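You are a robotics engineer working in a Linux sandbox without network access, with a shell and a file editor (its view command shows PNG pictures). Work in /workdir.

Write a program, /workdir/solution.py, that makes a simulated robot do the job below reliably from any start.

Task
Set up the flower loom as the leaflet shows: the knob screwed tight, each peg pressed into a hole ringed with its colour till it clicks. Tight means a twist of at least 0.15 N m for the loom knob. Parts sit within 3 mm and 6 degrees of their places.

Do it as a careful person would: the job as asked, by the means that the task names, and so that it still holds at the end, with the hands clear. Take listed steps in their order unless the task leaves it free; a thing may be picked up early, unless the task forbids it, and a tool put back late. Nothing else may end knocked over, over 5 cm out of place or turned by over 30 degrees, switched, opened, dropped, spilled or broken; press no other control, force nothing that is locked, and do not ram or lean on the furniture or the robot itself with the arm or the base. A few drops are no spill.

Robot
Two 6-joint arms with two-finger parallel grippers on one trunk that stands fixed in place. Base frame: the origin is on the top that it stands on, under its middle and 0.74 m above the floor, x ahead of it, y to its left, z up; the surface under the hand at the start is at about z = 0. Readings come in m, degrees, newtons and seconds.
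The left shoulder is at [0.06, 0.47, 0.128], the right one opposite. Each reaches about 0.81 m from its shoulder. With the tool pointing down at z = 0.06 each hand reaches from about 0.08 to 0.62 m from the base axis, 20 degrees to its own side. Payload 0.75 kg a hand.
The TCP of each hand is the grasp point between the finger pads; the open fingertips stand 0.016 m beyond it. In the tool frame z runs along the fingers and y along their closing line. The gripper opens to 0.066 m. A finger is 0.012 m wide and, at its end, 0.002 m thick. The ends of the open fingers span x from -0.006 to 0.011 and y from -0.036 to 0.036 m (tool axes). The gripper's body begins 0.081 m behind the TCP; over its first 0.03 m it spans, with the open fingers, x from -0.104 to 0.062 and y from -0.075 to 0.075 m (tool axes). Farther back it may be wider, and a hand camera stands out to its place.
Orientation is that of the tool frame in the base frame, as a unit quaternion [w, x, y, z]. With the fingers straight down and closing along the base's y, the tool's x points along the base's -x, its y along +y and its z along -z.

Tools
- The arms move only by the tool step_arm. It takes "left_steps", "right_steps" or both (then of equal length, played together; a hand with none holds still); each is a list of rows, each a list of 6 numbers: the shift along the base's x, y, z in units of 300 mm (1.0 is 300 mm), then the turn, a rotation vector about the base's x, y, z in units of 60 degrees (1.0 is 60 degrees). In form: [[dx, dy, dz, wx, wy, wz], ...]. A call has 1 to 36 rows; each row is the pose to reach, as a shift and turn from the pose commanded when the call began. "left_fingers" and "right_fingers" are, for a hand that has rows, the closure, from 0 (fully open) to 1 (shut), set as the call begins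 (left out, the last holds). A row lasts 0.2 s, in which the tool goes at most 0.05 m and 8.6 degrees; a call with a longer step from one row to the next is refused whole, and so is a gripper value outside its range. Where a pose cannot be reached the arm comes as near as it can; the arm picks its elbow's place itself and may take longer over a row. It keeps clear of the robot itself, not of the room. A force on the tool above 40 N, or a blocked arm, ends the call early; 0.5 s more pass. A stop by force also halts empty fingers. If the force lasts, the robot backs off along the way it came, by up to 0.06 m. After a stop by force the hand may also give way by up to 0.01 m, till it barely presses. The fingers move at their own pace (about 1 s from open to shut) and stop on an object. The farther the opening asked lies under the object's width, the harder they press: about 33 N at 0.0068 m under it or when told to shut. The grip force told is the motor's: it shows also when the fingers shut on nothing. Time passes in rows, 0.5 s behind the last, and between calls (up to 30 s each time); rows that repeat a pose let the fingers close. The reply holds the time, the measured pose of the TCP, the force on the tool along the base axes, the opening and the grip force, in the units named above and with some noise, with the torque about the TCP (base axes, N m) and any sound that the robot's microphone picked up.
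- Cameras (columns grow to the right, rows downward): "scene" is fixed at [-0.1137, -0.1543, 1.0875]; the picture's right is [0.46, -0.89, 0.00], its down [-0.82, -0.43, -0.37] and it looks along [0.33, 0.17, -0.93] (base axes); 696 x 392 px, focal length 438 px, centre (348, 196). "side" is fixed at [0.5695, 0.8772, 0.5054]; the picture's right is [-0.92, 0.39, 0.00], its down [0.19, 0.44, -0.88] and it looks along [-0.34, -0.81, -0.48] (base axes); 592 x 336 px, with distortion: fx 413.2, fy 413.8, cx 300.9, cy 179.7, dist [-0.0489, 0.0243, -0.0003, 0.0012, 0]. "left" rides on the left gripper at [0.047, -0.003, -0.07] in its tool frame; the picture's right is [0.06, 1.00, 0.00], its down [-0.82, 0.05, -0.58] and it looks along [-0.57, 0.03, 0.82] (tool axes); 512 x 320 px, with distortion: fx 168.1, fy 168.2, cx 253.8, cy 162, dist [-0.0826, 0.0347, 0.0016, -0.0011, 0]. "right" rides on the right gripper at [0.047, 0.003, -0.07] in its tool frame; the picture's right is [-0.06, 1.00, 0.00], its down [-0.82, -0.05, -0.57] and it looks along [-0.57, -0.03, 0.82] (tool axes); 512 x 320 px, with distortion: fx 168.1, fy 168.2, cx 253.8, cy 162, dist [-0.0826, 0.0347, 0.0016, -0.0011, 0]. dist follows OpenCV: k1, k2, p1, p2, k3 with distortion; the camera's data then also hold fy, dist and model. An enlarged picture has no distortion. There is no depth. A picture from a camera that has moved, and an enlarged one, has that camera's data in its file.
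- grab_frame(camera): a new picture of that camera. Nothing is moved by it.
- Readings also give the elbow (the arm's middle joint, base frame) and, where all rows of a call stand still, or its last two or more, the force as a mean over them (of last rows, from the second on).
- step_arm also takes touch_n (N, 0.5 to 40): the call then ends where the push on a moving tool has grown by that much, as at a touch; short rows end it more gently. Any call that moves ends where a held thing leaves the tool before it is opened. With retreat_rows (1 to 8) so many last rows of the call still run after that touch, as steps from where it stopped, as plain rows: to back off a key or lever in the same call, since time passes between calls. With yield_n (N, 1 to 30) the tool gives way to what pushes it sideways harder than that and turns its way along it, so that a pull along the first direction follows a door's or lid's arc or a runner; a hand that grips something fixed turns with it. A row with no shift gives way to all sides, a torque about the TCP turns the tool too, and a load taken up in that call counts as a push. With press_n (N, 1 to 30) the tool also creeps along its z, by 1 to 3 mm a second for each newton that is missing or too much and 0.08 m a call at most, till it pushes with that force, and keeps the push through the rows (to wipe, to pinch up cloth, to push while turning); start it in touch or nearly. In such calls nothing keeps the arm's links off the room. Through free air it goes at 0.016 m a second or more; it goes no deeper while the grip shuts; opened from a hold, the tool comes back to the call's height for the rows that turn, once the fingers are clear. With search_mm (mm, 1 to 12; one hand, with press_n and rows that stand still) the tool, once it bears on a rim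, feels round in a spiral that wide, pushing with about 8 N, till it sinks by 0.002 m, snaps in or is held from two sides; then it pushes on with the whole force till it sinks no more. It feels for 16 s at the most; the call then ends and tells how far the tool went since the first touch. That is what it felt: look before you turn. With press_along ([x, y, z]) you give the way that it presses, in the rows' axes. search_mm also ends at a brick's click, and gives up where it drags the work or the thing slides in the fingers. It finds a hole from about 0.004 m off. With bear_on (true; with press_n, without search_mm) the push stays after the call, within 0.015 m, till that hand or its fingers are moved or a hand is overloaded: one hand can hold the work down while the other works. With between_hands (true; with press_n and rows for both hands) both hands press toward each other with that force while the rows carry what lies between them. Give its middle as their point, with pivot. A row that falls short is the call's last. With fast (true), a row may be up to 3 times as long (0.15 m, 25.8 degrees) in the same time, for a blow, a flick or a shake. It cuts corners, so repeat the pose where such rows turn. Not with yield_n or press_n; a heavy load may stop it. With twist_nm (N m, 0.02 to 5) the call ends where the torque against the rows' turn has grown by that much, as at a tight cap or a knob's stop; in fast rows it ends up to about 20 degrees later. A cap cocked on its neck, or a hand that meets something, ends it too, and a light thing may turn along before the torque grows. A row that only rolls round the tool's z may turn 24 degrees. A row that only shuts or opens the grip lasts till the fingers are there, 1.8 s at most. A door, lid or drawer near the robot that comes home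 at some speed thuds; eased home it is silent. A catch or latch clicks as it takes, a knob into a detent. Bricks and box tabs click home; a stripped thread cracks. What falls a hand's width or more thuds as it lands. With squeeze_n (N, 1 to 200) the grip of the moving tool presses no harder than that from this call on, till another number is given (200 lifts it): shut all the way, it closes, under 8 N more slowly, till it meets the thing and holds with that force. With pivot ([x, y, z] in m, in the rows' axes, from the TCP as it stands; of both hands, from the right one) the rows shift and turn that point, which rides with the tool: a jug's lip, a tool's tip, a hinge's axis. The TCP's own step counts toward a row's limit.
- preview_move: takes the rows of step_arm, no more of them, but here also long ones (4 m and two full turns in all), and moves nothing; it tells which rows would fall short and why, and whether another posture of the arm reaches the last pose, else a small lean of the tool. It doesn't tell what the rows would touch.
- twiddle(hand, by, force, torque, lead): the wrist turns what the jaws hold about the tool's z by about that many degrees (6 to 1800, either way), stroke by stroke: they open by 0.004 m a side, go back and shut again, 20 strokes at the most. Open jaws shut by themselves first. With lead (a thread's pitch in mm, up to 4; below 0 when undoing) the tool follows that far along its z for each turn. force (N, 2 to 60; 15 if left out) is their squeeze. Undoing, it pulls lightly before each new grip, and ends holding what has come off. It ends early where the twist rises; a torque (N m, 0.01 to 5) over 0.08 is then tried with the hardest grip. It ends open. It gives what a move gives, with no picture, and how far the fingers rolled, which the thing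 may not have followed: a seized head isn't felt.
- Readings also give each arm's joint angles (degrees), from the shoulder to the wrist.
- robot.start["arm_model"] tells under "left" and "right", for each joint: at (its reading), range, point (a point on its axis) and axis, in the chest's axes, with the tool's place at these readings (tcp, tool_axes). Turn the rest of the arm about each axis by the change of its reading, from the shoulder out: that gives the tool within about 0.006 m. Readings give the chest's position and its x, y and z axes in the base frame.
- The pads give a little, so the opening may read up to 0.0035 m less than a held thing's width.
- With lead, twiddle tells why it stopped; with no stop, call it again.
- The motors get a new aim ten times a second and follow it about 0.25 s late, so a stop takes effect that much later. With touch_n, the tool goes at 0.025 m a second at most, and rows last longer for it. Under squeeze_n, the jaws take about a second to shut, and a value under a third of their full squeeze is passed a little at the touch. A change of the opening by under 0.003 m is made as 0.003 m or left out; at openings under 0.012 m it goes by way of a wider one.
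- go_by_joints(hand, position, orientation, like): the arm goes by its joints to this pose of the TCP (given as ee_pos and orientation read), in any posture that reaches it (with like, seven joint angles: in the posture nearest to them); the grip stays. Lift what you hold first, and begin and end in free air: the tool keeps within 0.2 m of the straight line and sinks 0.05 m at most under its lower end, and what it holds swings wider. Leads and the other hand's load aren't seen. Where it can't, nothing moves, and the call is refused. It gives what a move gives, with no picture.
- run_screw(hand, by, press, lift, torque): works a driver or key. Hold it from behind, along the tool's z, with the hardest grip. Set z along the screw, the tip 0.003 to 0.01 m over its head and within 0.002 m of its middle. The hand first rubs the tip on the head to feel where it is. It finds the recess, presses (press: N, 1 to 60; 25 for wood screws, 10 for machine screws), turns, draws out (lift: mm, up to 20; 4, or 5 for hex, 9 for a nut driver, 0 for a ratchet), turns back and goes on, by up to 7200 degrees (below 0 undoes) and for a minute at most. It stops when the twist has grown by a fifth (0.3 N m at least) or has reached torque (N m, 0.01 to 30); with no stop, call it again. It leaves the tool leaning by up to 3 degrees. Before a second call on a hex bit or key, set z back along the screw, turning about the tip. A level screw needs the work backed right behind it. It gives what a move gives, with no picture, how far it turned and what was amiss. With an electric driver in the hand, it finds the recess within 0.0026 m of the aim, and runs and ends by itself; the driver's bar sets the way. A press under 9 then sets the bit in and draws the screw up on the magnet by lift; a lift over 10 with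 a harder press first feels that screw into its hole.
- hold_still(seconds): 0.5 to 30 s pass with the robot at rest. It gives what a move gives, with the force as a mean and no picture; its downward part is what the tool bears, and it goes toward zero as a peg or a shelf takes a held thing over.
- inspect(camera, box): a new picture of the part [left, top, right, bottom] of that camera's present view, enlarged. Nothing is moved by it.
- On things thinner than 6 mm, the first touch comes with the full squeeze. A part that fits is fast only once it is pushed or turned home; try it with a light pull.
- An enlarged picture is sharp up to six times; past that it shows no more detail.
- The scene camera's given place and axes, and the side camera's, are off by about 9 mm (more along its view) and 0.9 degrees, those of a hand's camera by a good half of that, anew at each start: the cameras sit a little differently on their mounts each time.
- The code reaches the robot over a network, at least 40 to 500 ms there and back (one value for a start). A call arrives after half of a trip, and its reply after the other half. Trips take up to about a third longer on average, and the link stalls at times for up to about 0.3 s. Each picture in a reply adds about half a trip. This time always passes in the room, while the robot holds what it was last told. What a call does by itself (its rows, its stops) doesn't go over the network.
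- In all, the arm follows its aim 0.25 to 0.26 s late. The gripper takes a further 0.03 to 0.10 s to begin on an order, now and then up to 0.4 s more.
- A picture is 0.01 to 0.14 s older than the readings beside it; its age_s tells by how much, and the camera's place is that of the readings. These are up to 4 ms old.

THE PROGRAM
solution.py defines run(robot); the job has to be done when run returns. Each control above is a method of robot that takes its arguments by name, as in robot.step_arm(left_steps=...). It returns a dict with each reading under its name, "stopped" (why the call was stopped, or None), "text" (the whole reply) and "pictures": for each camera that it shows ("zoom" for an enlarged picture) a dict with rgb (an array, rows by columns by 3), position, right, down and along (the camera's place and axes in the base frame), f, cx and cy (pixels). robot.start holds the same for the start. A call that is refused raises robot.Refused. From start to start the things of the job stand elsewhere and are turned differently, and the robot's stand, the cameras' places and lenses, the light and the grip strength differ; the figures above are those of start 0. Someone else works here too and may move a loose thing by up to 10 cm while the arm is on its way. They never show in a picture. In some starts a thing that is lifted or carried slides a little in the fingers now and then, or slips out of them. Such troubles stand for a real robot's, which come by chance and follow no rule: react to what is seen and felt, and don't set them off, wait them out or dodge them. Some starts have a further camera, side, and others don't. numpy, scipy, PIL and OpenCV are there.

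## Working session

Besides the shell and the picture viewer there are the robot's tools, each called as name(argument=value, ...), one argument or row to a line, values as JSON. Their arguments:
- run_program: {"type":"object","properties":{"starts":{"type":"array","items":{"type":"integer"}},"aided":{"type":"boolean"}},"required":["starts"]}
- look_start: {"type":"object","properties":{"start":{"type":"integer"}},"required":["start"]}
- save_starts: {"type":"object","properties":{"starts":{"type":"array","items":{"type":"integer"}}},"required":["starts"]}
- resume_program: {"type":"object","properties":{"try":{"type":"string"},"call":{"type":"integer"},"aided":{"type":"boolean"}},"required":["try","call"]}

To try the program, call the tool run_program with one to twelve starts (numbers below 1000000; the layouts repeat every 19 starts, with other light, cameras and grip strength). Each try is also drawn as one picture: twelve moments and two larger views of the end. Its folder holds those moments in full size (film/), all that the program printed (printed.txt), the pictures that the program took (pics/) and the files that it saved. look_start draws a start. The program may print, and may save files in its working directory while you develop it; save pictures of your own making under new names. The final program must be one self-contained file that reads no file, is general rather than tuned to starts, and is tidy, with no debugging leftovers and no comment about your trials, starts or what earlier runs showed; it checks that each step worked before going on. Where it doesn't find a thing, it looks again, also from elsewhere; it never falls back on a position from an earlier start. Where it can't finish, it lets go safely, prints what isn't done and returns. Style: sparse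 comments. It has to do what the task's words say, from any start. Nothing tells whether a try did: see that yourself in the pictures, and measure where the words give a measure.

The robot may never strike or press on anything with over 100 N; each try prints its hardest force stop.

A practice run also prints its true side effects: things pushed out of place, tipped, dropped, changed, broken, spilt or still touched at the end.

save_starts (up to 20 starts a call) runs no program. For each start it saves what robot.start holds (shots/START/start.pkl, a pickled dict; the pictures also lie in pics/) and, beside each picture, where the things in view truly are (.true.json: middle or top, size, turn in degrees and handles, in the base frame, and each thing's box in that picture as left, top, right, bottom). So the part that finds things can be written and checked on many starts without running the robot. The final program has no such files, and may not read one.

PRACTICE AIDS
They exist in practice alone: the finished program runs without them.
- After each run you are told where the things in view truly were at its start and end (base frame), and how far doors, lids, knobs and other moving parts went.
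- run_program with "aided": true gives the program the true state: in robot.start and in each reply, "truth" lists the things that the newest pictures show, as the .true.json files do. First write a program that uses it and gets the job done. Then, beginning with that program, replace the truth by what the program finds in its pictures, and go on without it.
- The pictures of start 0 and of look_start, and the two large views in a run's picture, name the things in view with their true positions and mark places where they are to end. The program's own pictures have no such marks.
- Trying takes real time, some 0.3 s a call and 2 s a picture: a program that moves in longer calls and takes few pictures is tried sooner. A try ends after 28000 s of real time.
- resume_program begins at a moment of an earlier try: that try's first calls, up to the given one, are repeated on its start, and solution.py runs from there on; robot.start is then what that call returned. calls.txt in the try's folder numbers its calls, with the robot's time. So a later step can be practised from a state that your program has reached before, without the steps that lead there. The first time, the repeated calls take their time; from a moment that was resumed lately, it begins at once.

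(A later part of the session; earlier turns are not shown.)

```bash
cd /workdir; ls; wc -l src/*; cat build.sh; cat src/a_base.py src/b_view.py
```

```text
build.sh
dev
lg.sh
mont.py
pic.py
pics
res.sh
runs
shots
sm.sh
solution.py
src
start0
v
   140 src/a_base.py
   139 src/b_view.py
   235 src/c_parts.py
   294 src/d_arm.py
    92 src/e_room.py
    45 src/f_calib.py
   240 src/g_find.py
   242 src/h_job.py
   309 src/i_steps.py
   349 src/j_pegs.py
   122 src/k_run.py
  2207 total
#!/bin/bash
# build.sh [dev files...]
cd /workdir; cat src/*.py > solution.py
for f in "$@"; do cat dev/$f.py >> solution.py; done
python3 -c "import ast;ast.parse(open('solution.py').read())"; wc -l solution.py
"""Assembles the flower loom: ring, disc and knob, then the pegs colour by colour."""
import copy
import itertools
from collections import Counter, namedtuple
from contextlib import suppress

import cv2
import numpy as np
from scipy import ndimage
from scipy.optimize import least_squares, minimize
from scipy.spatial.distance import cdist

MM = 1e-3
DEG = np.pi / 180
UP = np.array([0., 0., 1.])
DOWN = np.diag([-1., 1., -1.])


class Failed(Exception):
    pass


class Lost(Failed):
    """A thing has to be sought all over the table."""


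class Stopped(Failed):
    """The robot ended a move early."""


# ---------------------------------------------------------------- geometry

def unit(v):
    return np.asarray(v, float) / np.linalg.norm(v)


def rot(v):
    return cv2.Rodrigues(np.asarray(v, float))[0]


def rotvec(R):
    return cv2.Rodrigues(np.ascontiguousarray(R[:3, :3], float))[0].ravel()


def pose(R=np.eye(3), p=(0, 0, 0)):
    T = np.eye(4)
    T[:3, :3], T[:3, 3] = R, p
    return T


def flat(x, y, z, yaw):
    return pose(rot(UP * yaw), (x, y, z))


def inv(T):
    return pose(T[:3, :3].T, -T[:3, :3].T @ T[:3, 3])


def apply(T, points):
    return np.asarray(points) @ T[:3, :3].T + T[:3, 3]


def shifted(T, d):
    return pose(T[:3, :3], T[:3, 3] + d)


def backed(T, d):
    return shifted(T, -T[:3, 2] * d)


def nudged(T, x):
    return pose(rot(x[3:6]) @ T[:3, :3], T[:3, 3] + x[:3])


def difference(A, B):
    return np.r_[A[:3, 3] - B[:3, 3], rotvec(A[:3, :3] @ B[:3, :3].T)]


def axes(x, z):
    z = unit(z)
    y = unit(np.cross(z, x))
    return np.c_[np.cross(y, z), y, z]


def yaw_of(T):
    return np.arctan2(T[1, 0], T[0, 0])


def tilt_of(T):
    return np.arccos(np.clip(T[2, 2], -1, 1))


def levelled(T):
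    return flat(*T[:3, 3], yaw_of(T))


def wrap(angle, period=2 * np.pi):
    return (angle + period / 2) % period - period / 2


def polar(radius, angles, z=0.):
    angles = np.asarray(angles, float)
    return np.stack([radius * np.cos(angles), radius * np.sin(angles), np.full_like(angles, z)], -1)


def dist(a, b):
    return np.linalg.norm(np.asarray(a) - b, axis=-1)


def quaternion_matrix(q):
    w, x, y, z = unit(q)
    return np.array([[1 - 2 * (y * y + z * z), 2 * (x * y - w * z), 2 * (x * z + w * y)],
                     [2 * (x * y + w * z), 1 - 2 * (x * x + z * z), 2 * (y * z - w * x)],
                     [2 * (x * z - w * y), 2 * (y * z + w * x), 1 - 2 * (x * x + y * y)]])


def quaternion(R):
    v = rotvec(R)
    angle = np.linalg.norm(v)
    return np.r_[np.cos(angle / 2), v * np.sinc(angle / (2 * np.pi)) / 2]


def solve(misses, x, scales, rounds=25):
    """Damped least squares; `scales` are sizes of comparable weight for the unknowns."""
    r, damping = misses(x), 1e-3
    for _ in range(rounds):
        J = np.array([(misses(x + d * .02) - r) / .02 for d in np.diag(scales)]).T
        H = J.T @ J
        for _ in range(6):
            step = -np.linalg.solve(H + damping * np.diag(np.diag(H) + 1e-6), J.T @ r)
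            trial = misses(x + step * scales)
            if trial @ trial < r @ r:
                break
            damping *= 8
        else:
            break
        x, r, damping = x + step * scales, trial, damping / 4
        if np.abs(step).max() < .02:
            break
    return x, r @ r

# ---------------------------------------------------------------- pictures

# Each colour by u and v, the logarithms of red and of blue over green.
HUES = dict(purple=lambda u, v: np.minimum(v / .25, (u + .1) / .1), red=lambda u, v: np.minimum((u + .6 * v) / .5, (u - v) / .3),
            teal=lambda u, v: -u / .4, yellow=lambda u, v: (-v - .7 * np.maximum(u, 0)) / .55, wood=lambda u, v: u / .1)


def camera_pose(picture):
    return pose(axes(picture['right'], picture['along']), picture['position'])


def grown(mask, pixels):
    return (cv2.distanceTransform(1 - mask, cv2.DIST_L2, 3) <= pixels).astype(np.uint8)


def blobs(mask, least):
    """The pixels of each patch of a mask with at least that area."""
    count, labels, stats, _ = cv2.connectedComponentsWithStats(mask.astype(np.uint8))
    return [np.argwhere(labels == k)[:, ::-1] for k in range(1, count) if stats[k, 4] >= least]


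def touching(mask, other):
    """The patches of a mask that overlap the other mask."""
    labels = cv2.connectedComponents(mask)[1]
    return np.isin(labels, labels[(mask & other) > 0]).astype(np.uint8)


class View:
    """An undistorted picture with the pose of its camera."""

    def __init__(self, picture, T, arm=None, q=None):
        self.rgb, self.f, self.T, self.arm, self.q = picture['rgb'], picture['f'], T, arm, q
        self.centre = np.array([picture['cx'], picture['cy']])
        self.size = np.array(self.rgb.shape[1::-1])
        self.hidden = np.zeros(self.rgb.shape[:2], np.uint8)
        self.balance((0, 0))

    def balance(self, tint):
        self.tint, self._scores = tint, None

    def without(self, mask):
        view = copy.copy(self)
        view.hidden = self.hidden | mask
        return view

    def project(self, points):
        c = apply(inv(self.T), points)
        return c[..., :2] / np.maximum(c[..., 2:], 1e-3) * self.f + self.centre

    def shows(self, points, margin=0):
        px = self.project(points)
        return ((px >= margin) & (px <= self.size - 1 - margin)).all(-1)

    def clear(self, point, margin=8):
        return self.shows(point, margin) and not self.sample(self.hidden, self.project([point]))[0]

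    def steepness(self, point):
        return unit(self.T[:3, 3] - point)[2]

    def rays(self, px):
        n = (np.asarray(px, float) - self.centre) / self.f
        d = np.concatenate([n, np.ones_like(n[..., :1])], -1) @ self.T[:3, :3].T
        return d / np.linalg.norm(d, axis=-1, keepdims=True)

    def on_plane(self, px, z):
        d = self.rays(px)
        return self.T[:3, 3] + d * (z - self.T[2, 3]) / np.minimum(d[..., 2:], -1e-3)

    def scale(self, point):
        """Pixels per metre at a point."""
        return self.f / max(apply(inv(self.T), point)[2], 1e-3)

    def score(self, colour):
        """Above 1 where a pixel has that colour, whatever its brightness."""
        if self._scores is None:
            smooth = cv2.GaussianBlur(self.rgb.astype(np.float32), (0, 0), .7)
            log = np.log(smooth + 4)
            self._scores = dict(u=log[..., 0] - log[..., 1] - float(self.tint[0]), v=log[..., 2] - log[..., 1] - float(self.tint[1]),
                                light=smooth.max(-1), pale=smooth.min(-1))
        if colour in self._scores:
            return self._scores[colour]
        score = HUES[colour](self._scores['u'], self._scores['v'])
        return score if colour == 'wood' else score * np.clip(self._scores['light'] / 30, 0, 1)

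    def sample(self, image, px):
        return ndimage.map_coordinates(image, [px[..., 1], px[..., 0]], order=1, mode='nearest')

    def mask(self, colour):
        return (self.score(colour) > 1).astype(np.uint8)

    def edge(self, mask, within, count):
        """Points on the edge of a mask, where the picture is half way between the colours on both sides."""
        contours, _ = cv2.findContours(mask & grown(within, 3), cv2.RETR_EXTERNAL, cv2.CHAIN_APPROX_NONE)
        px = np.vstack([c[:, 0] for c in contours] + [np.zeros((0, 2))])
        px = px[((px > 3) & (px < self.size - 4)).all(1) & (self.sample(within & ~self.hidden, px) > .5)]
        px = px[np.linspace(0, len(px) - 1, min(count, len(px))).astype(int)]
        soft = cv2.GaussianBlur(mask.astype(np.float32), (0, 0), 2)
        inward = np.stack([self.sample(cv2.Sobel(soft, cv2.CV_32F, *d), px) for d in ((1, 0), (0, 1))], -1)
        inward /= dist(inward, 0)[:, None] + 1e-9
        steps = np.linspace(-3, 3, 13)[:, None]
        for _ in range(2):
            across = px[:, None] - inward[:, None] * steps
            colours = np.stack([self.sample(self.rgb[..., k].astype(np.float32), across) for k in range(3)], -1)
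            colours -= colours[:, -2:].mean(1, keepdims=True)
            contrast = colours[:, :2].mean(1)
            share = np.einsum('nkc,nc->nk', colours, contrast) / (dist(contrast, 0)[:, None] ** 2 + 1)
            px = px - inward * (np.clip(share, -.2, 1.2).mean(1, keepdims=True) - .5) * 6.5
        return px[dist(contrast, 0) > 14]

    def slopes(self, blur):
        """How the logarithm of each colour changes to the right and downward."""
        smooth = np.log(cv2.GaussianBlur(self.rgb.astype(np.float32), (0, 0), blur) + 8)
        return [cv2.Sobel(smooth, cv2.CV_32F, *way) * np.float32(blur / 3.2) * (1 - self.hidden[..., None]) for way in ((1, 0), (0, 1))]

    def outline(self, mask, within, count=120):
        return self.T[:3, 3], self.rays(self.edge(mask, within, count))

    def hull(self, points):
        mask = np.zeros(self.rgb.shape[:2], np.uint8)
        px = np.clip(self.project(points), -4000, 4000)
        cv2.fillConvexPoly(mask, cv2.convexHull(np.round(px).astype(np.int32)), 1)
        return mask

    def rims(self, colour):
        """Middles and diameters, in pixels, of the whole coloured rims round holes."""
        contours, tree = cv2.findContours(self.mask(colour), cv2.RETR_CCOMP, cv2.CHAIN_APPROX_NONE)
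        found = []
        for i, contour in enumerate(contours):
            px = contour[:, 0]
            if tree[0, i, 3] >= 0 or tree[0, i, 2] < 0 or len(px) < 16:
                continue
            if px.min() < 1 or (px > self.size - 2).any():
                continue
            middle, (minor, major), _ = cv2.fitEllipse(contour)
            if minor > .35 * major and abs(cv2.contourArea(contour) / (np.pi * minor * major / 4) - 1) < .035:
                found.append((*middle, major))
        return np.array(found).reshape(-1, 3)
```

```bash
cd /workdir; cat src/c_parts.py src/d_arm.py
```

```text
# ---------------------------------------------------------------- the parts

RIM = 8.5 * MM
PLATE, PLATE_TOP, WHEEL_TOP, STUD_TOP = 98 * MM, 28 * MM, 42 * MM, 70 * MM


class Rims:
    """Holes with coloured rims, in the plane z = 0."""

    def __init__(self, holes, tints):
        self.holes, self.tints = np.array(holes), np.array(tints)

    def spot(self, view, T, reach):
        """The whole rims that show near where this pose puts them, as (hole numbers, pixels)."""
        holes, index, px = apply(T, self.holes), [], []
        for colour in sorted(set(self.tints)):
            for *middle, size in view.rims(colour):
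                away = np.where(self.tints == colour, dist(view.project(holes), middle), np.inf)
                scale = view.scale(holes[away.argmin()])
                if away.min() < reach * scale and .7 < size / scale / (2 * RIM) < 1.8:
                    index.append(away.argmin())
                    px.append(middle)
        return np.array(index, int), np.array(px)

    def misses(self, T, view, index, px):
        """How far, in mm, the rims were seen from where this pose puts them."""
        holes = apply(T, self.holes[index])
        return ((view.project(holes) - px) / view.scale(holes.mean(0)) / MM).ravel()

    def landings(self, T, eye, rays, colour):
        """For rays at rims of one colour: where each lands, from the nearest hole, and that hole's number."""
        eye, rays = apply(inv(T), eye), rays @ T[:3, :3]
        points, own = eye - rays * eye[2] / rays[:, 2:], np.flatnonzero(self.tints == colour)
        index = own[cdist(points, self.holes[own]).argmin(1)]
        return (points - self.holes[index])[:, :2], index

    def gaps(self, T, outlines):
        return np.concatenate([dist(self.landings(T, *outline)[0], 0) - RIM for outline in outlines])

    def trace(self, T, views, give, reach):
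        """Fits the pose to all that shows of the rims' edges; returns it and the share seen of each rim."""
        start, give, scales = T, np.array(give), np.repeat([MM, .01], 3)
        edges = [(*view.outline(view.mask(colour), 1 - view.hidden, 3000), colour) for view in views for colour in sorted(set(self.tints))]
        whole = [(view, *found) for view in views for found in [self.spot(view, T, reach)] if len(found[0])]
        if sum(len(index) for _, index, _ in whole) > 2:
            misses = lambda x: np.concatenate([self.misses(nudged(start, x), *sighting) for sighting in whole] + [.15 * x / give])
            x = least_squares(misses, np.zeros(6), x_scale=give, loss='soft_l1', f_scale=.3).x
        else:
            steps = np.linspace(-reach, reach, 2 * int(reach / (1.5 * MM)) + 1)
            sparse = [(eye, rays[::len(rays) // 250 + 1], colour) for eye, rays, colour in edges]
            x = max((np.array([a, b, 0, 0, 0, 0]) for a in steps for b in steps),
                    key=lambda x: np.exp(-(self.gaps(nudged(start, x), sparse) / MM) ** 2).sum())
        for band in (2.2 * MM, MM):
            outlines = []
            for eye, rays, colour in edges:
                rays = rays[np.abs(self.gaps(nudged(start, x), [(eye, rays, colour)])) < band]
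                outlines.append((eye, rays[::len(rays) // 200 + 1], colour))

            def misses(x):
                gaps = self.gaps(nudged(start, x), outlines) / (band / 3)
                return np.r_[.3 * gaps / np.hypot(1, gaps), x / give]

            x, _ = solve(misses, x, scales, 12)
        seen = np.zeros((len(self.holes), 12), bool)
        for outline in outlines:
            points, index = self.landings(nudged(start, x), *outline)
            on = np.abs(dist(points, 0) - RIM) < .5 * MM
            seen[index[on], (np.arctan2(*points[on].T) // (np.pi / 6)).astype(int) % 12] = True
        note('   trace', sum(len(w[1]) for w in whole), seen.sum(1))
        return nudged(start, x), seen.mean(1)


class Wheel(Rims):
    """The ring or the disc. Its frame lies in its top face, with x through a hole of the first colour."""

    def __init__(self, name, colours, circle, turn, tubes):
        super().__init__(polar(circle, np.arange(8) * np.pi / 4), colours * 4)
        self.name, self.colours, self.circle, self.turn = name, colours, circle, turn
        self.tubes = np.array(tubes) * MM
        self.radius = self.tubes[0, 0]
        self.balls = np.c_[polar(circle, np.arange(24) * np.pi / 12, -7 * MM), [13 * MM] * 24]

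    def middle(self, T):
        return T[:3, 3]

    def cover(self, view, T):
        return view.hull(apply(T, np.vstack([polar(r, np.arange(24) * np.pi / 12, z) for r, *ends, _ in self.tubes for z in ends])))

    def match(self, view, z, yaw=0.):
        """The wheel's pose, taken as level at height z, and its rims as (hole numbers, pixels)."""
        rims = np.array([(k, *r) for k, colour in enumerate(self.colours) for r in view.rims(colour)]).reshape(-1, 4)
        places = view.on_plane(rims[:, 1:3], z)
        sizes = np.array([r[3] / view.scale(p) / (2 * RIM) for r, p in zip(rims, places)])
        keep = (sizes > .7) & (sizes < 1.8)
        kind, px, xy = rims[keep, 0].astype(int), rims[keep, 1:3], places[keep] @ [1, 1j, 0]
        model = self.holes @ [1, 1j, 0]
        best = (2, None, None)
        for i, j in itertools.combinations(range(len(xy)), 2):
            for k in range(kind[j], 8, 2):
                if k == kind[i]:
                    continue
                turn = (xy[j] - xy[i]) / (model[k] - model[kind[i]])
                if abs(abs(turn) - 1) > .15:
                    continue
                gaps = np.abs(xy[:, None] - xy[i] - turn * (model - model[kind[i]]))
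                gaps[kind[:, None] != np.arange(8) % 2] = 1
                misses = gaps.min(1) / (.15 * self.circle)
                quality = np.clip(1 - misses ** 2, 0, 1).sum()
                if quality > best[0] + 1e-6:
                    best = (quality, misses < 1, gaps.argmin(1))
        if best[0] < 2.5:
            return None
        xy, px, index = xy[best[1]], px[best[1]], best[2][best[1]]
        turn = np.angle(np.vdot(model[index] - model[index].mean(), xy - xy.mean()))
        middle = xy.mean() - np.exp(1j * turn) * model[index].mean()
        quarters = int(np.round(wrap(turn - yaw) / (np.pi / 2)))
        return flat(middle.real, middle.imag, z, turn - quarters * np.pi / 2), (index + 2 * quarters) % 8, px


RING = Wheel('ring', ('teal', 'yellow'), 75 * MM, 0, [(88, -14, 0, 62)])
DISC = Wheel('disc', ('purple', 'red'), 43 * MM, 22.5 * DEG, [(56, -14, 0, 0), (15, 0, 16, 0)])


class Solid:
    """A turned part, given by its outline (mm along z from the top, mm of radius)."""

    CELL, PAD = .2 * MM, 30 * MM

    def __init__(self, name, outline, tubes):
        self.name, self.outline, self.tubes = name, np.array(outline) * MM, np.array(tubes) * MM
        self.length, self.radius = self.outline.max(0)
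        shape = np.round((self.outline.max(0) + [2 * self.PAD, self.PAD]) / self.CELL).astype(int)
        cells = np.moveaxis(np.indices(shape), 0, -1) * self.CELL - [self.PAD, 0]
        corners = np.vstack([[0, 0], self.outline, [self.length, 0]])
        self.depth = np.min([dist(cells, a + np.clip((cells - a) @ (b - a) / ((b - a) @ (b - a)), 0, 1)[..., None] * (b - a))
                             for a, b in zip(corners, corners[1:])], 0)
        self.depth[cells[..., 1] < np.interp(cells[..., 0], *self.outline.T, left=-1, right=-1)] *= -1
        self.balls = np.array([(0, 0, s, self.radius) for s in np.linspace(self.radius, self.length - self.radius, 7)])

    def middle(self, T):
        return T[:3, 3] + T[:3, 2] * self.length / 2

    def at(self, middle, axis):
        axis = unit(axis)
        return pose(axes(UP if abs(axis[2]) < .9 else [1, 0, 0], axis), middle - axis * self.length / 2)

    def gaps(self, T, eye, rays):
        """How far each ray passes from the surface; below 0 where it cuts the part."""
        eye, rays = apply(inv(T), eye), rays @ T[:3, :3]
        reach = np.hypot(self.length / 2, self.radius)
        t = rays @ (UP * self.length / 2 - eye)
        for span in (np.linspace(-reach, reach, 31), np.linspace(-reach, reach, 13) / 18):
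            x, y, z = (eye[k] + (t[:, None] + span) * rays[:, k:k + 1] for k in range(3))
            depth = ndimage.map_coordinates(self.depth, [(z + self.PAD) / self.CELL, np.hypot(x, y) / self.CELL], order=1, mode='nearest')
            t = t + span[depth.argmin(1)]
        return depth.min(1)

    def cover(self, view, T):
        """The pixels that the part takes up."""
        rings = [apply(T, polar(r, np.arange(16) * np.pi / 8, s)) for s, r in self.outline]
        return np.bitwise_or.reduce([view.hull(np.vstack(pair)) for pair in zip(rings, rings[1:])])

    def slid(self, T, view, mask, reach):
        """The pose moved across the line of sight to where the part covers the mask best."""
        scale, cover = view.scale(self.middle(T)), self.cover(view, T)
        pattern, pad = np.float32(2 * cover) - grown(cover, 1.5 * MM * scale), int(reach * scale)
        fit = cv2.matchTemplate(np.float32(np.pad(mask & ~view.hidden, pad)), pattern, cv2.TM_CCORR)
        return shifted(T, view.T[:3, :2] @ (np.array(cv2.minMaxLoc(fit)[3]) - pad) / scale)

    def fit(self, T, outlines, give, coarse=True):
        """Moves the part till it touches the rays of the outlines, given as (eye, rays)."""
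        middle = self.middle(T)

        def posed(x):
            R = T[:3, :3] @ rot([x[3], x[4], 0])
            return pose(R, middle + x[:3] - R[:, 2] * self.length / 2)

        def misses(x, scale):
            gaps = np.concatenate([self.gaps(posed(x), eye, rays) for eye, rays in outlines]) / scale
            return np.r_[np.sign(gaps) * np.sqrt(np.log1p(gaps ** 2)) if scale > MM else gaps / np.hypot(1, gaps), x / give]

        x = np.zeros(5)
        for scale in [2 * MM] * coarse + [.6 * MM]:
            x, _ = solve(lambda x: misses(x, scale), x, np.repeat([MM, .04], [3, 2]), 12)
        return posed(x)

    def overlap(self, T, shots):
        """The share of the part that lies on the masks of the shots, given as (view, mask)."""
        both = seen = 0
        for view, mask in shots:
            cover, area = self.cover(view, T) & ~view.hidden, view.scale(self.middle(T)) ** 2
            both, seen = both + (cover & mask).sum() / area, seen + cover.sum() / area
        return both / (seen + (5 * MM) ** 2)

    def trace(self, T, shots, give, reaches=(7 * MM, 2.5 * MM)):
        """Fits the part to the edges of the masks near it; returns its pose and overlap."""
        count = 40 + 120 // max(1, len(shots))
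        for reach in reaches:
            outlines = [view.outline(mask, grown(self.cover(view, T), reach * view.scale(self.middle(T))), count) for view, mask in shots]
            outlines = [(eye, rays) for eye, rays in outlines if len(rays) > 8]
            if not outlines:
                return T, 0.
            T = self.fit(T, outlines, np.array(give), reach > 3 * MM)
        return T, self.overlap(T, shots)


PEG = Solid('peg', [(0, 3.9), (2.6, 5.9), (6.5, 5.9), (8.7, 4.4), (32.7, 4.4), (35.2, 6), (36.9, 6), (37, 2.9), (47, 2.9), (48, 1.8)],
            [(6, 0, 8, 0), (4.4, 0, 48, 0), (6, 34, 37, 0)])
KNOB = Solid('knob', [(0, 12.5), (4, 13.7), (16, 13.7), (20, 12.5)], [(14, 0, 20, 0)])
COLOURS = ('purple', 'red', 'teal', 'yellow')


class Thing:
    """A part on the table, on the loom or in a hand."""

    def __init__(self, part, T, colour=None):
        self.part, self.T, self.colour = part, T, colour
        self.visits, self.tried, self.presses, self.clicked = 0, [], 0, False

    def inherit(self, things):
        """Takes over the attempts made at a thing that was seen in the same place before."""
        for other in things:
            if other.colour == self.colour and dist(other.middle, self.middle) < .015:
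                self.visits, self.tried = other.visits, other.tried

    @property
    def middle(self):
        return self.part.middle(self.T)

    def balls(self, T=None):
        return np.c_[apply(self.T if T is None else T, self.part.balls[:, :3]), self.part.balls[:, 3]]

    def blocks(self):
        return [tube(self.T, *size) for size in self.part.tubes]


# ---------------------------------------------------------------- arms

JOINTS = [0, 1, 3, 4, 5, 6]
OPEN = 66 * MM
TIP = np.array([3, 0, 15]) * MM
AHEAD = 10 * DEG


def hand_balls():
    """The shut hand as balls in the tool frame: place, radius and the side of the finger that each rides on."""
    balls = []
    for side, z in itertools.product((1, -1), np.r_[15:-9:-2, -13:-62:-7]):
        r = 0 if z > -10 else 5
        low, high = np.interp(-z, [-15, 0, 20, 60], [-2.5, -7.5, -15, -28]), np.interp(-z, [-15, 0, 20, 60], [8.5, 11.5, 16.5, 28])
        inner, outer = .14 * (15 - z), 1.7 + .47 * (15 - z)
        for x in np.linspace(low + r, high - r, int((high - low) / (3 + r)) + 1):
            balls += [(x, side * y, z, r, side) for y in (inner + r, outer - r)]
    balls += [(x, y, -88, 20, 0) for x in (-12, 12) for y in range(-60, 61, 20)]
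    balls += [(x, 0, z, 20, 0) for x in (28, 44) for z in (-88, -100)]
    balls += [(x, y, z, 20, 0) for x in (-40, -60, -80, -100) for y in (-6, 6) for z in (-106, -128)]
    balls += [(0, 0, z, 35, 0) for z in range(-125, -230, -25)]
    return np.array(balls) * [MM, MM, MM, MM, 1]


HAND = hand_balls()
HAND_BODY = np.r_[np.flatnonzero(HAND[:, 2] < -20 * MM), len(HAND) + np.arange(11)]


def hand_at(T, opening):
    places = HAND[:, :3] + np.outer(HAND[:, 4], [0, opening / 2, 0])
    return np.c_[apply(T, places), HAND[:, 3]]


class Arm:
    """Poses and `q` are calibrated ones; `aim` is the command, in the motors' own angles."""

    STIFFNESS = np.array([43, 265, 227, 10.4, 37, 10.4])

    def __init__(self, robot, name):
        self.robot, self.name = robot, name
        start, model = robot.start, robot.start['arm_model'][name]
        chest = np.array(start['chest position'])
        self.zero = np.radians(model['at'])[JOINTS]
        self.limits = np.radians(model['range'])[JOINTS]
        self.points = np.array(model['point'])[JOINTS] + chest
        self.axes = np.array([unit(model['axis'][j]) for j in JOINTS])
        x, _, z = model['tool_axes']
        self.home = pose(axes(x, z), model['tcp'] + chest)
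        self.shoulder = self.points[1]
        self.side = np.sign(self.shoulder[1])
        self.lens = start['pictures'][name]
        self.given_mount = inv(self.home) @ camera_pose(self.lens)
        self.mount = self.given_mount.copy()
        self.offset = np.zeros(6)
        self.aim = self.zero.copy()
        self.slack = np.zeros(6)
        self.bias = np.zeros(6)
        self.held, self.grip = None, np.eye(4)
        self.tint = (0, 0)
        self.heard, self.gripping = '', False
        self.adrift, self.parked = True, False
        self.read(start)

    def chain(self, q):
        T, points, spin = np.eye(4), [], []
        for p, a, angle in zip(self.points, self.axes, q - self.zero):
            points.append(T[:3, :3] @ p + T[:3, 3])
            spin.append(T[:3, :3] @ a)
            R = rot(a * angle)
            T = T @ pose(R, p - R @ p)
        return T @ self.home, np.array(points), np.array(spin)

    def fk(self, q):
        return self.chain(q)[0]

    def jacobian(self, q):
        T, points, spin = self.chain(q)
        return T, np.vstack([np.cross(spin, T[:3, 3] - points).T, spin.T])

    def ik(self, T, margin=6 * DEG):
        """The posture with the elbow up and the wrist bent down, or None."""
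        upper, fore = self.points[2] - self.shoulder, self.points[4] - self.points[2]
        a, b = dist(upper, 0), dist(fore, 0)
        wrist = T[:3, 3] - dist(self.home[:3, 3], self.points[4]) * T[:3, 2] - self.shoulder
        span = dist(wrist, 0)
        if not .1 < span < (a + b) * (1 - margin / 15):
            return None
        rise = np.arcsin(wrist[2] / span)
        high = rise + np.arccos((a * a + span * span - b * b) / (2 * a * span))
        low = rise - np.arccos((b * b + span * span - a * a) / (2 * b * span))
        bearing = np.arctan2(wrist[1], wrist[0])
        lift = np.arctan2(upper[2], upper[:2] @ unit(fore[:2])) - high
        forearm = rot(UP * bearing) @ rot([0, -low, 0])
        z, x = T[:3, 2] @ forearm, T[:3, 0] @ forearm
        roll, bend = np.arctan2(-z[1], -z[2]), np.arccos(np.clip(z[0], -1, 1))
        x = x @ rot([-roll, 0, 0]) @ rot([0, bend, 0])
        q = np.array([bearing * self.axes[0, 2], self.zero[1] + lift, self.zero[2] + np.arcsin(fore[2] / b) - low - lift,
                      roll * self.axes[3] @ -unit(fore), bend, np.arctan2(x[1], -x[2]) * self.axes[5] @ self.home[:3, 2]])
        inside = (q > self.limits[:, 0] + margin) & (q < self.limits[:, 1] - margin)
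        return q if inside.all() and bend > 3 * margin and abs(roll) < 130 * DEG else None

    def polished(self, q, T):
        F, J = self.jacobian(q)
        return q + np.linalg.solve(J, difference(T, F))

    def balls(self, q, opening=None):
        T, joints, _ = self.chain(q)
        links = np.vstack([np.linspace(joints[1], joints[2], 7), np.linspace(joints[2], joints[4], 7)])[3:]
        load = self.held.balls(T @ self.grip) if self.held else np.zeros((0, 4))
        return np.vstack([hand_at(T, self.width if opening is None else opening), np.c_[links, np.where(dist(links, joints[2]) < .02, 55, 35) * MM], load])

    def refined(self, q, T):
        """Joint readings sharpened by a pose reading."""
        F, J = self.jacobian(q)
        weight = 1 / np.r_[[.12 * MM] * 3, [.06 * DEG] * 3]
        A = np.vstack([J * weight[:, None], np.eye(6) / (.06 * DEG)])
        return q + np.linalg.lstsq(A, np.r_[difference(T, F) * weight, np.zeros(6)], rcond=None)[0]

    def read(self, reply):
        get = lambda key: reply[f'{self.name}_{key}']
        T = pose(quaternion_matrix(get('orientation')), get('ee_pos'))
        self.motors = self.refined(np.radians(get('joint angles'))[JOINTS], T)
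        self.width, self.force = get('gripper_width'), np.array(get('ft_force'))
        self.twist = -T[:3, 2] @ get('ft_torque')
        self.reply = reply
        self.heard += ' '.join(line for line in reply.get('text', '').splitlines() if line.startswith('heard'))

    @property
    def q(self):
        return self.motors + self.offset

    @property
    def T(self):
        return self.fk(self.q)

    def stretch(self, q):
        return dist(self.chain(q)[1][4, :2], self.shoulder[:2])

    def sag(self, q):
        """Where the joints rest, beside their command, but for friction."""
        return np.array([0, 2.2 * self.stretch(q), .5, 0, 0, 0]) * DEG + self.bias

    def friction(self, q):
        return np.array([.11, .25 + self.stretch(q), .35, .15, .15, .15]) * DEG

    @property
    def goal(self):
        """The posture in which the present command should leave a free arm."""
        return self.aim + self.sag(self.aim) - self.slack + self.offset

    def anchor(self):
        """Rows are relative to the last command; this makes that command a known one."""
        self.bias = np.zeros(6)
        self.aim = self.motors - self.sag(self.motors)
        T = self.fk(self.aim)
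        self.read(self.robot.go_by_joints(hand=self.name, position=T[:3, 3].tolist(), orientation=quaternion(T).tolist()))
        self.slack = np.clip(self.aim + self.sag(self.aim) - self.motors, -self.friction(self.aim), self.friction(self.aim))
        self.adrift = False

    def lose_track(self):
        """After a stop the command is the pose at which the arm was then."""
        self.bias, self.slack, self.adrift = np.zeros(6), np.zeros(6), True
        self.aim = self.motors - self.sag(self.motors) * (.5 if self.reply['stopped'] else 1)

    def play(self, aims, opening=None, **options):
        if opening is not None:
            options[f'{self.name}_fingers'], self.gripping = float(np.clip(1 - opening / OPEN, 0, 1)), opening == 0
        for k in range(0, len(aims), 36):
            part, before = aims[k:k + 36], self.fk(self.aim)
            rows = [(difference(self.fk(q), before) / np.repeat([.3, 60 * DEG], 3)).tolist() for q in part]
            self.read(self.robot.step_arm(**{f'{self.name}_steps': rows}, **options))
            if self.reply['stopped'] or 'out of reach' in self.reply['text']:
                self.lose_track()
                raise Stopped(f'the {self.name} arm was stopped: {self.reply["stopped"] or "out of reach"}')
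            band = self.friction(part[-1])
            for aim in part:
                self.aim, self.slack = aim, np.clip(self.slack + aim - self.aim, -band, band)
        return self.reply

    def follow(self, postures, speed=.2, rest=2, **options):
        """Runs through postures with a soft start and end, leading each joint by its friction."""
        path = np.array([self.goal, *postures])
        fine = np.concatenate([np.linspace(a, b, 6, endpoint=False) for a, b in zip(path, path[1:])] + [path[-1:]])
        poses = [self.fk(q) for q in fine]
        steps = np.array([difference(b, a) for a, b in zip(poses, poses[1:])])
        turn_rate = min(34, 10 + 150 * speed) * DEG
        seconds = np.maximum(dist(steps[:, :3], 0) / min(speed, .17), dist(steps[:, 3:], 0) / turn_rate)
        clock = np.r_[0, np.cumsum(np.maximum(seconds, np.abs(np.diff(fine, axis=0)).max(1) / (50 * DEG)) + 1e-9)]
        n = int(np.ceil(clock[-1] / .2))
        pace = np.ones(1) if n < 2 else np.r_[.5, np.ones(n - 1), .5]
        ticks = np.r_[0, np.cumsum(pace)] / pace.sum() * clock[-1]
        marks = np.array([np.interp(ticks, clock, column) for column in fine.T]).T - self.offset
        aims, slack = [], self.slack
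        for before, q in zip(marks, marks[1:]):
            band = self.friction(q)
            slack = np.clip(slack + (q - before) * band / (.12 * DEG), -band, band)
            aims.append(q - self.sag(q) + slack)
        return self.play(aims + aims[-1:] * rest, **options)

    def straight(self, T, q=None):
        start = self.fk(self.goal if q is None else q)
        d = difference(T, start)
        n = int(max(dist(d[:3], 0) / .012, dist(d[3:], 0) / (8 * DEG))) + 1
        poses = [nudged(start, d * k / n) for k in range(1, n + 1)]
        postures = [self.ik(P, margin=DEG) for P in poses]
        if any(q is None for q in postures):
            return None
        return [self.polished(q, P) for q, P in zip(postures, poses)]

    def line(self, T, speed=.1, **options):
        postures = self.straight(T)
        if postures is None:
            raise Failed(f'the {self.name} hand cannot reach {np.round(T[:3, 3], 3)}')
        return self.follow(postures, speed, **options)

    def creep(self, T):
        """A line along the tool's z that may meet something: the stiffer the arm is here, the slower."""
        J = self.jacobian(self.q)[1][:3]
        stiffness = T[:3, 2] @ np.linalg.solve(J / self.STIFFNESS @ J.T, T[:3, 2])
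        self.line(T, np.clip(50 / stiffness, .005, .025), touch_n=22)

    def miss(self, T, point=TIP):
        return apply(inv(T) @ self.T, point) - point

    def glide(self, T, speed=.04, **options):
        """A slow line through free air; what the joints fall short by is made up for in the next moves."""
        self.line(T, speed, **options)
        self.bias = self.bias + .6 * (self.q - self.goal)

    def line_up(self, T, way, across, point=TIP):
        """Comes along `way` to T, and comes again while a point of the tool ends out of line."""
        for attempt in range(4):
            if attempt:
                self.line(shifted(T, -way * 10 * MM), .06, rest=1)
            self.glide(T)
            if dist(np.cross(apply(self.T, point) - apply(T, point), way), 0) < across * (1 + attempt / 5):
                return

    def lean(self, q, force, rest=2, rocking=0.):
        """Commands the posture q with so much more as makes the soft joints push with that force."""
        F, J = self.jacobian(q)
        q = q + J.T @ np.r_[force, np.cross(F[:3, :3] @ TIP, force)] / self.STIFFNESS
        sways = [q + np.eye(6)[4] * rocking * way for way in (1, -1) if rocking]
        return self.follow(sways + [q], .015 if rocking else .03, rest)

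    def press(self, T, force):
        """Pushes down to T, rocking a little so that nothing jams; True if something clicked."""
        with suppress(Stopped):
            self.lean(self.polished(self.ik(T, DEG), T), -force * UP, 3, .7 * DEG)
        note('  press', force, (self.T - T)[:3, 3] * 1e3, self.force, self.width * 1e3, self.heard)
        return 'snap' in self.heard

    def roll(self, angle, step=15 * DEG, rest=2):
        """Turns the tool about its own z, by the last joint alone."""
        n, turn = int(abs(angle) / step) + 1, np.eye(6)[5] * angle * np.sign(self.axes[5] @ self.home[:3, 2])
        self.play([self.aim + turn * k / n for k in [*range(1, n + 1)] + [n] * rest])

    def fingers(self, opening, **options):
        rows = 2 + int(5 * abs(opening - self.width) / OPEN)
        return self.play([self.aim] * rows, opening, **options)

    def viewpoint(self, target, R, distance):
        """The pose with orientation R from which the target shows clear of the fingers."""
        return pose(R, target - R @ (np.array([-np.sin(AHEAD), 0, np.cos(AHEAD)]) * distance + self.mount[:3, 3]))

    def look(self, point=None, radius=None, box=None):
        """An enlarged picture of a ball of that radius, of a box, or the whole view."""
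        size = np.array(self.lens['rgb'].shape[1::-1], float)
        middle, half = size / 2, size / 2
        if point is not None:
            c = apply(inv(self.T @ self.mount), point)
            depth = max(c[2], .02)
            n = c[:2] / depth
            k1, k2 = self.lens.get('dist', [0, 0])[:2]
            middle = n * (1 + k1 * (n @ n) + k2 * (n @ n) ** 2) * self.lens['f'] + [self.lens['cx'], self.lens['cy']]
            half = size / size[1] * np.clip(radius / depth * self.lens['f'] * (1 + n @ n / 2), size[1] / 12, size[1] / 2)
            middle = np.clip(middle, half, size - half)
        box = np.r_[middle - half, middle + half] if box is None else np.tile(size, 2) * box
        picture = self.robot.inspect(camera=self.name, box=np.round(box).astype(int).tolist())['pictures']['zoom']
        self.motors = self.refined(self.motors, camera_pose(picture) @ inv(self.given_mount))
        view = View(picture, self.T @ self.mount, self, self.motors.copy())
        view.balance(self.tint)
        fingers = hand_at(self.T, self.width)[:, :3]
        for side in (1, -1):
            view.hidden |= view.hull(fingers[(HAND[:, 4] == side) & (HAND[:, 2] > -45 * MM)])
        grow = int(1.6 * MM * view.scale(self.T[:3, 3])) | 1
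        view.hidden = cv2.dilate(view.hidden, np.ones((grow, grow)))
        return view

    def placed(self, view):
        view.T = self.fk(view.q + self.offset) @ self.mount
        return view
```

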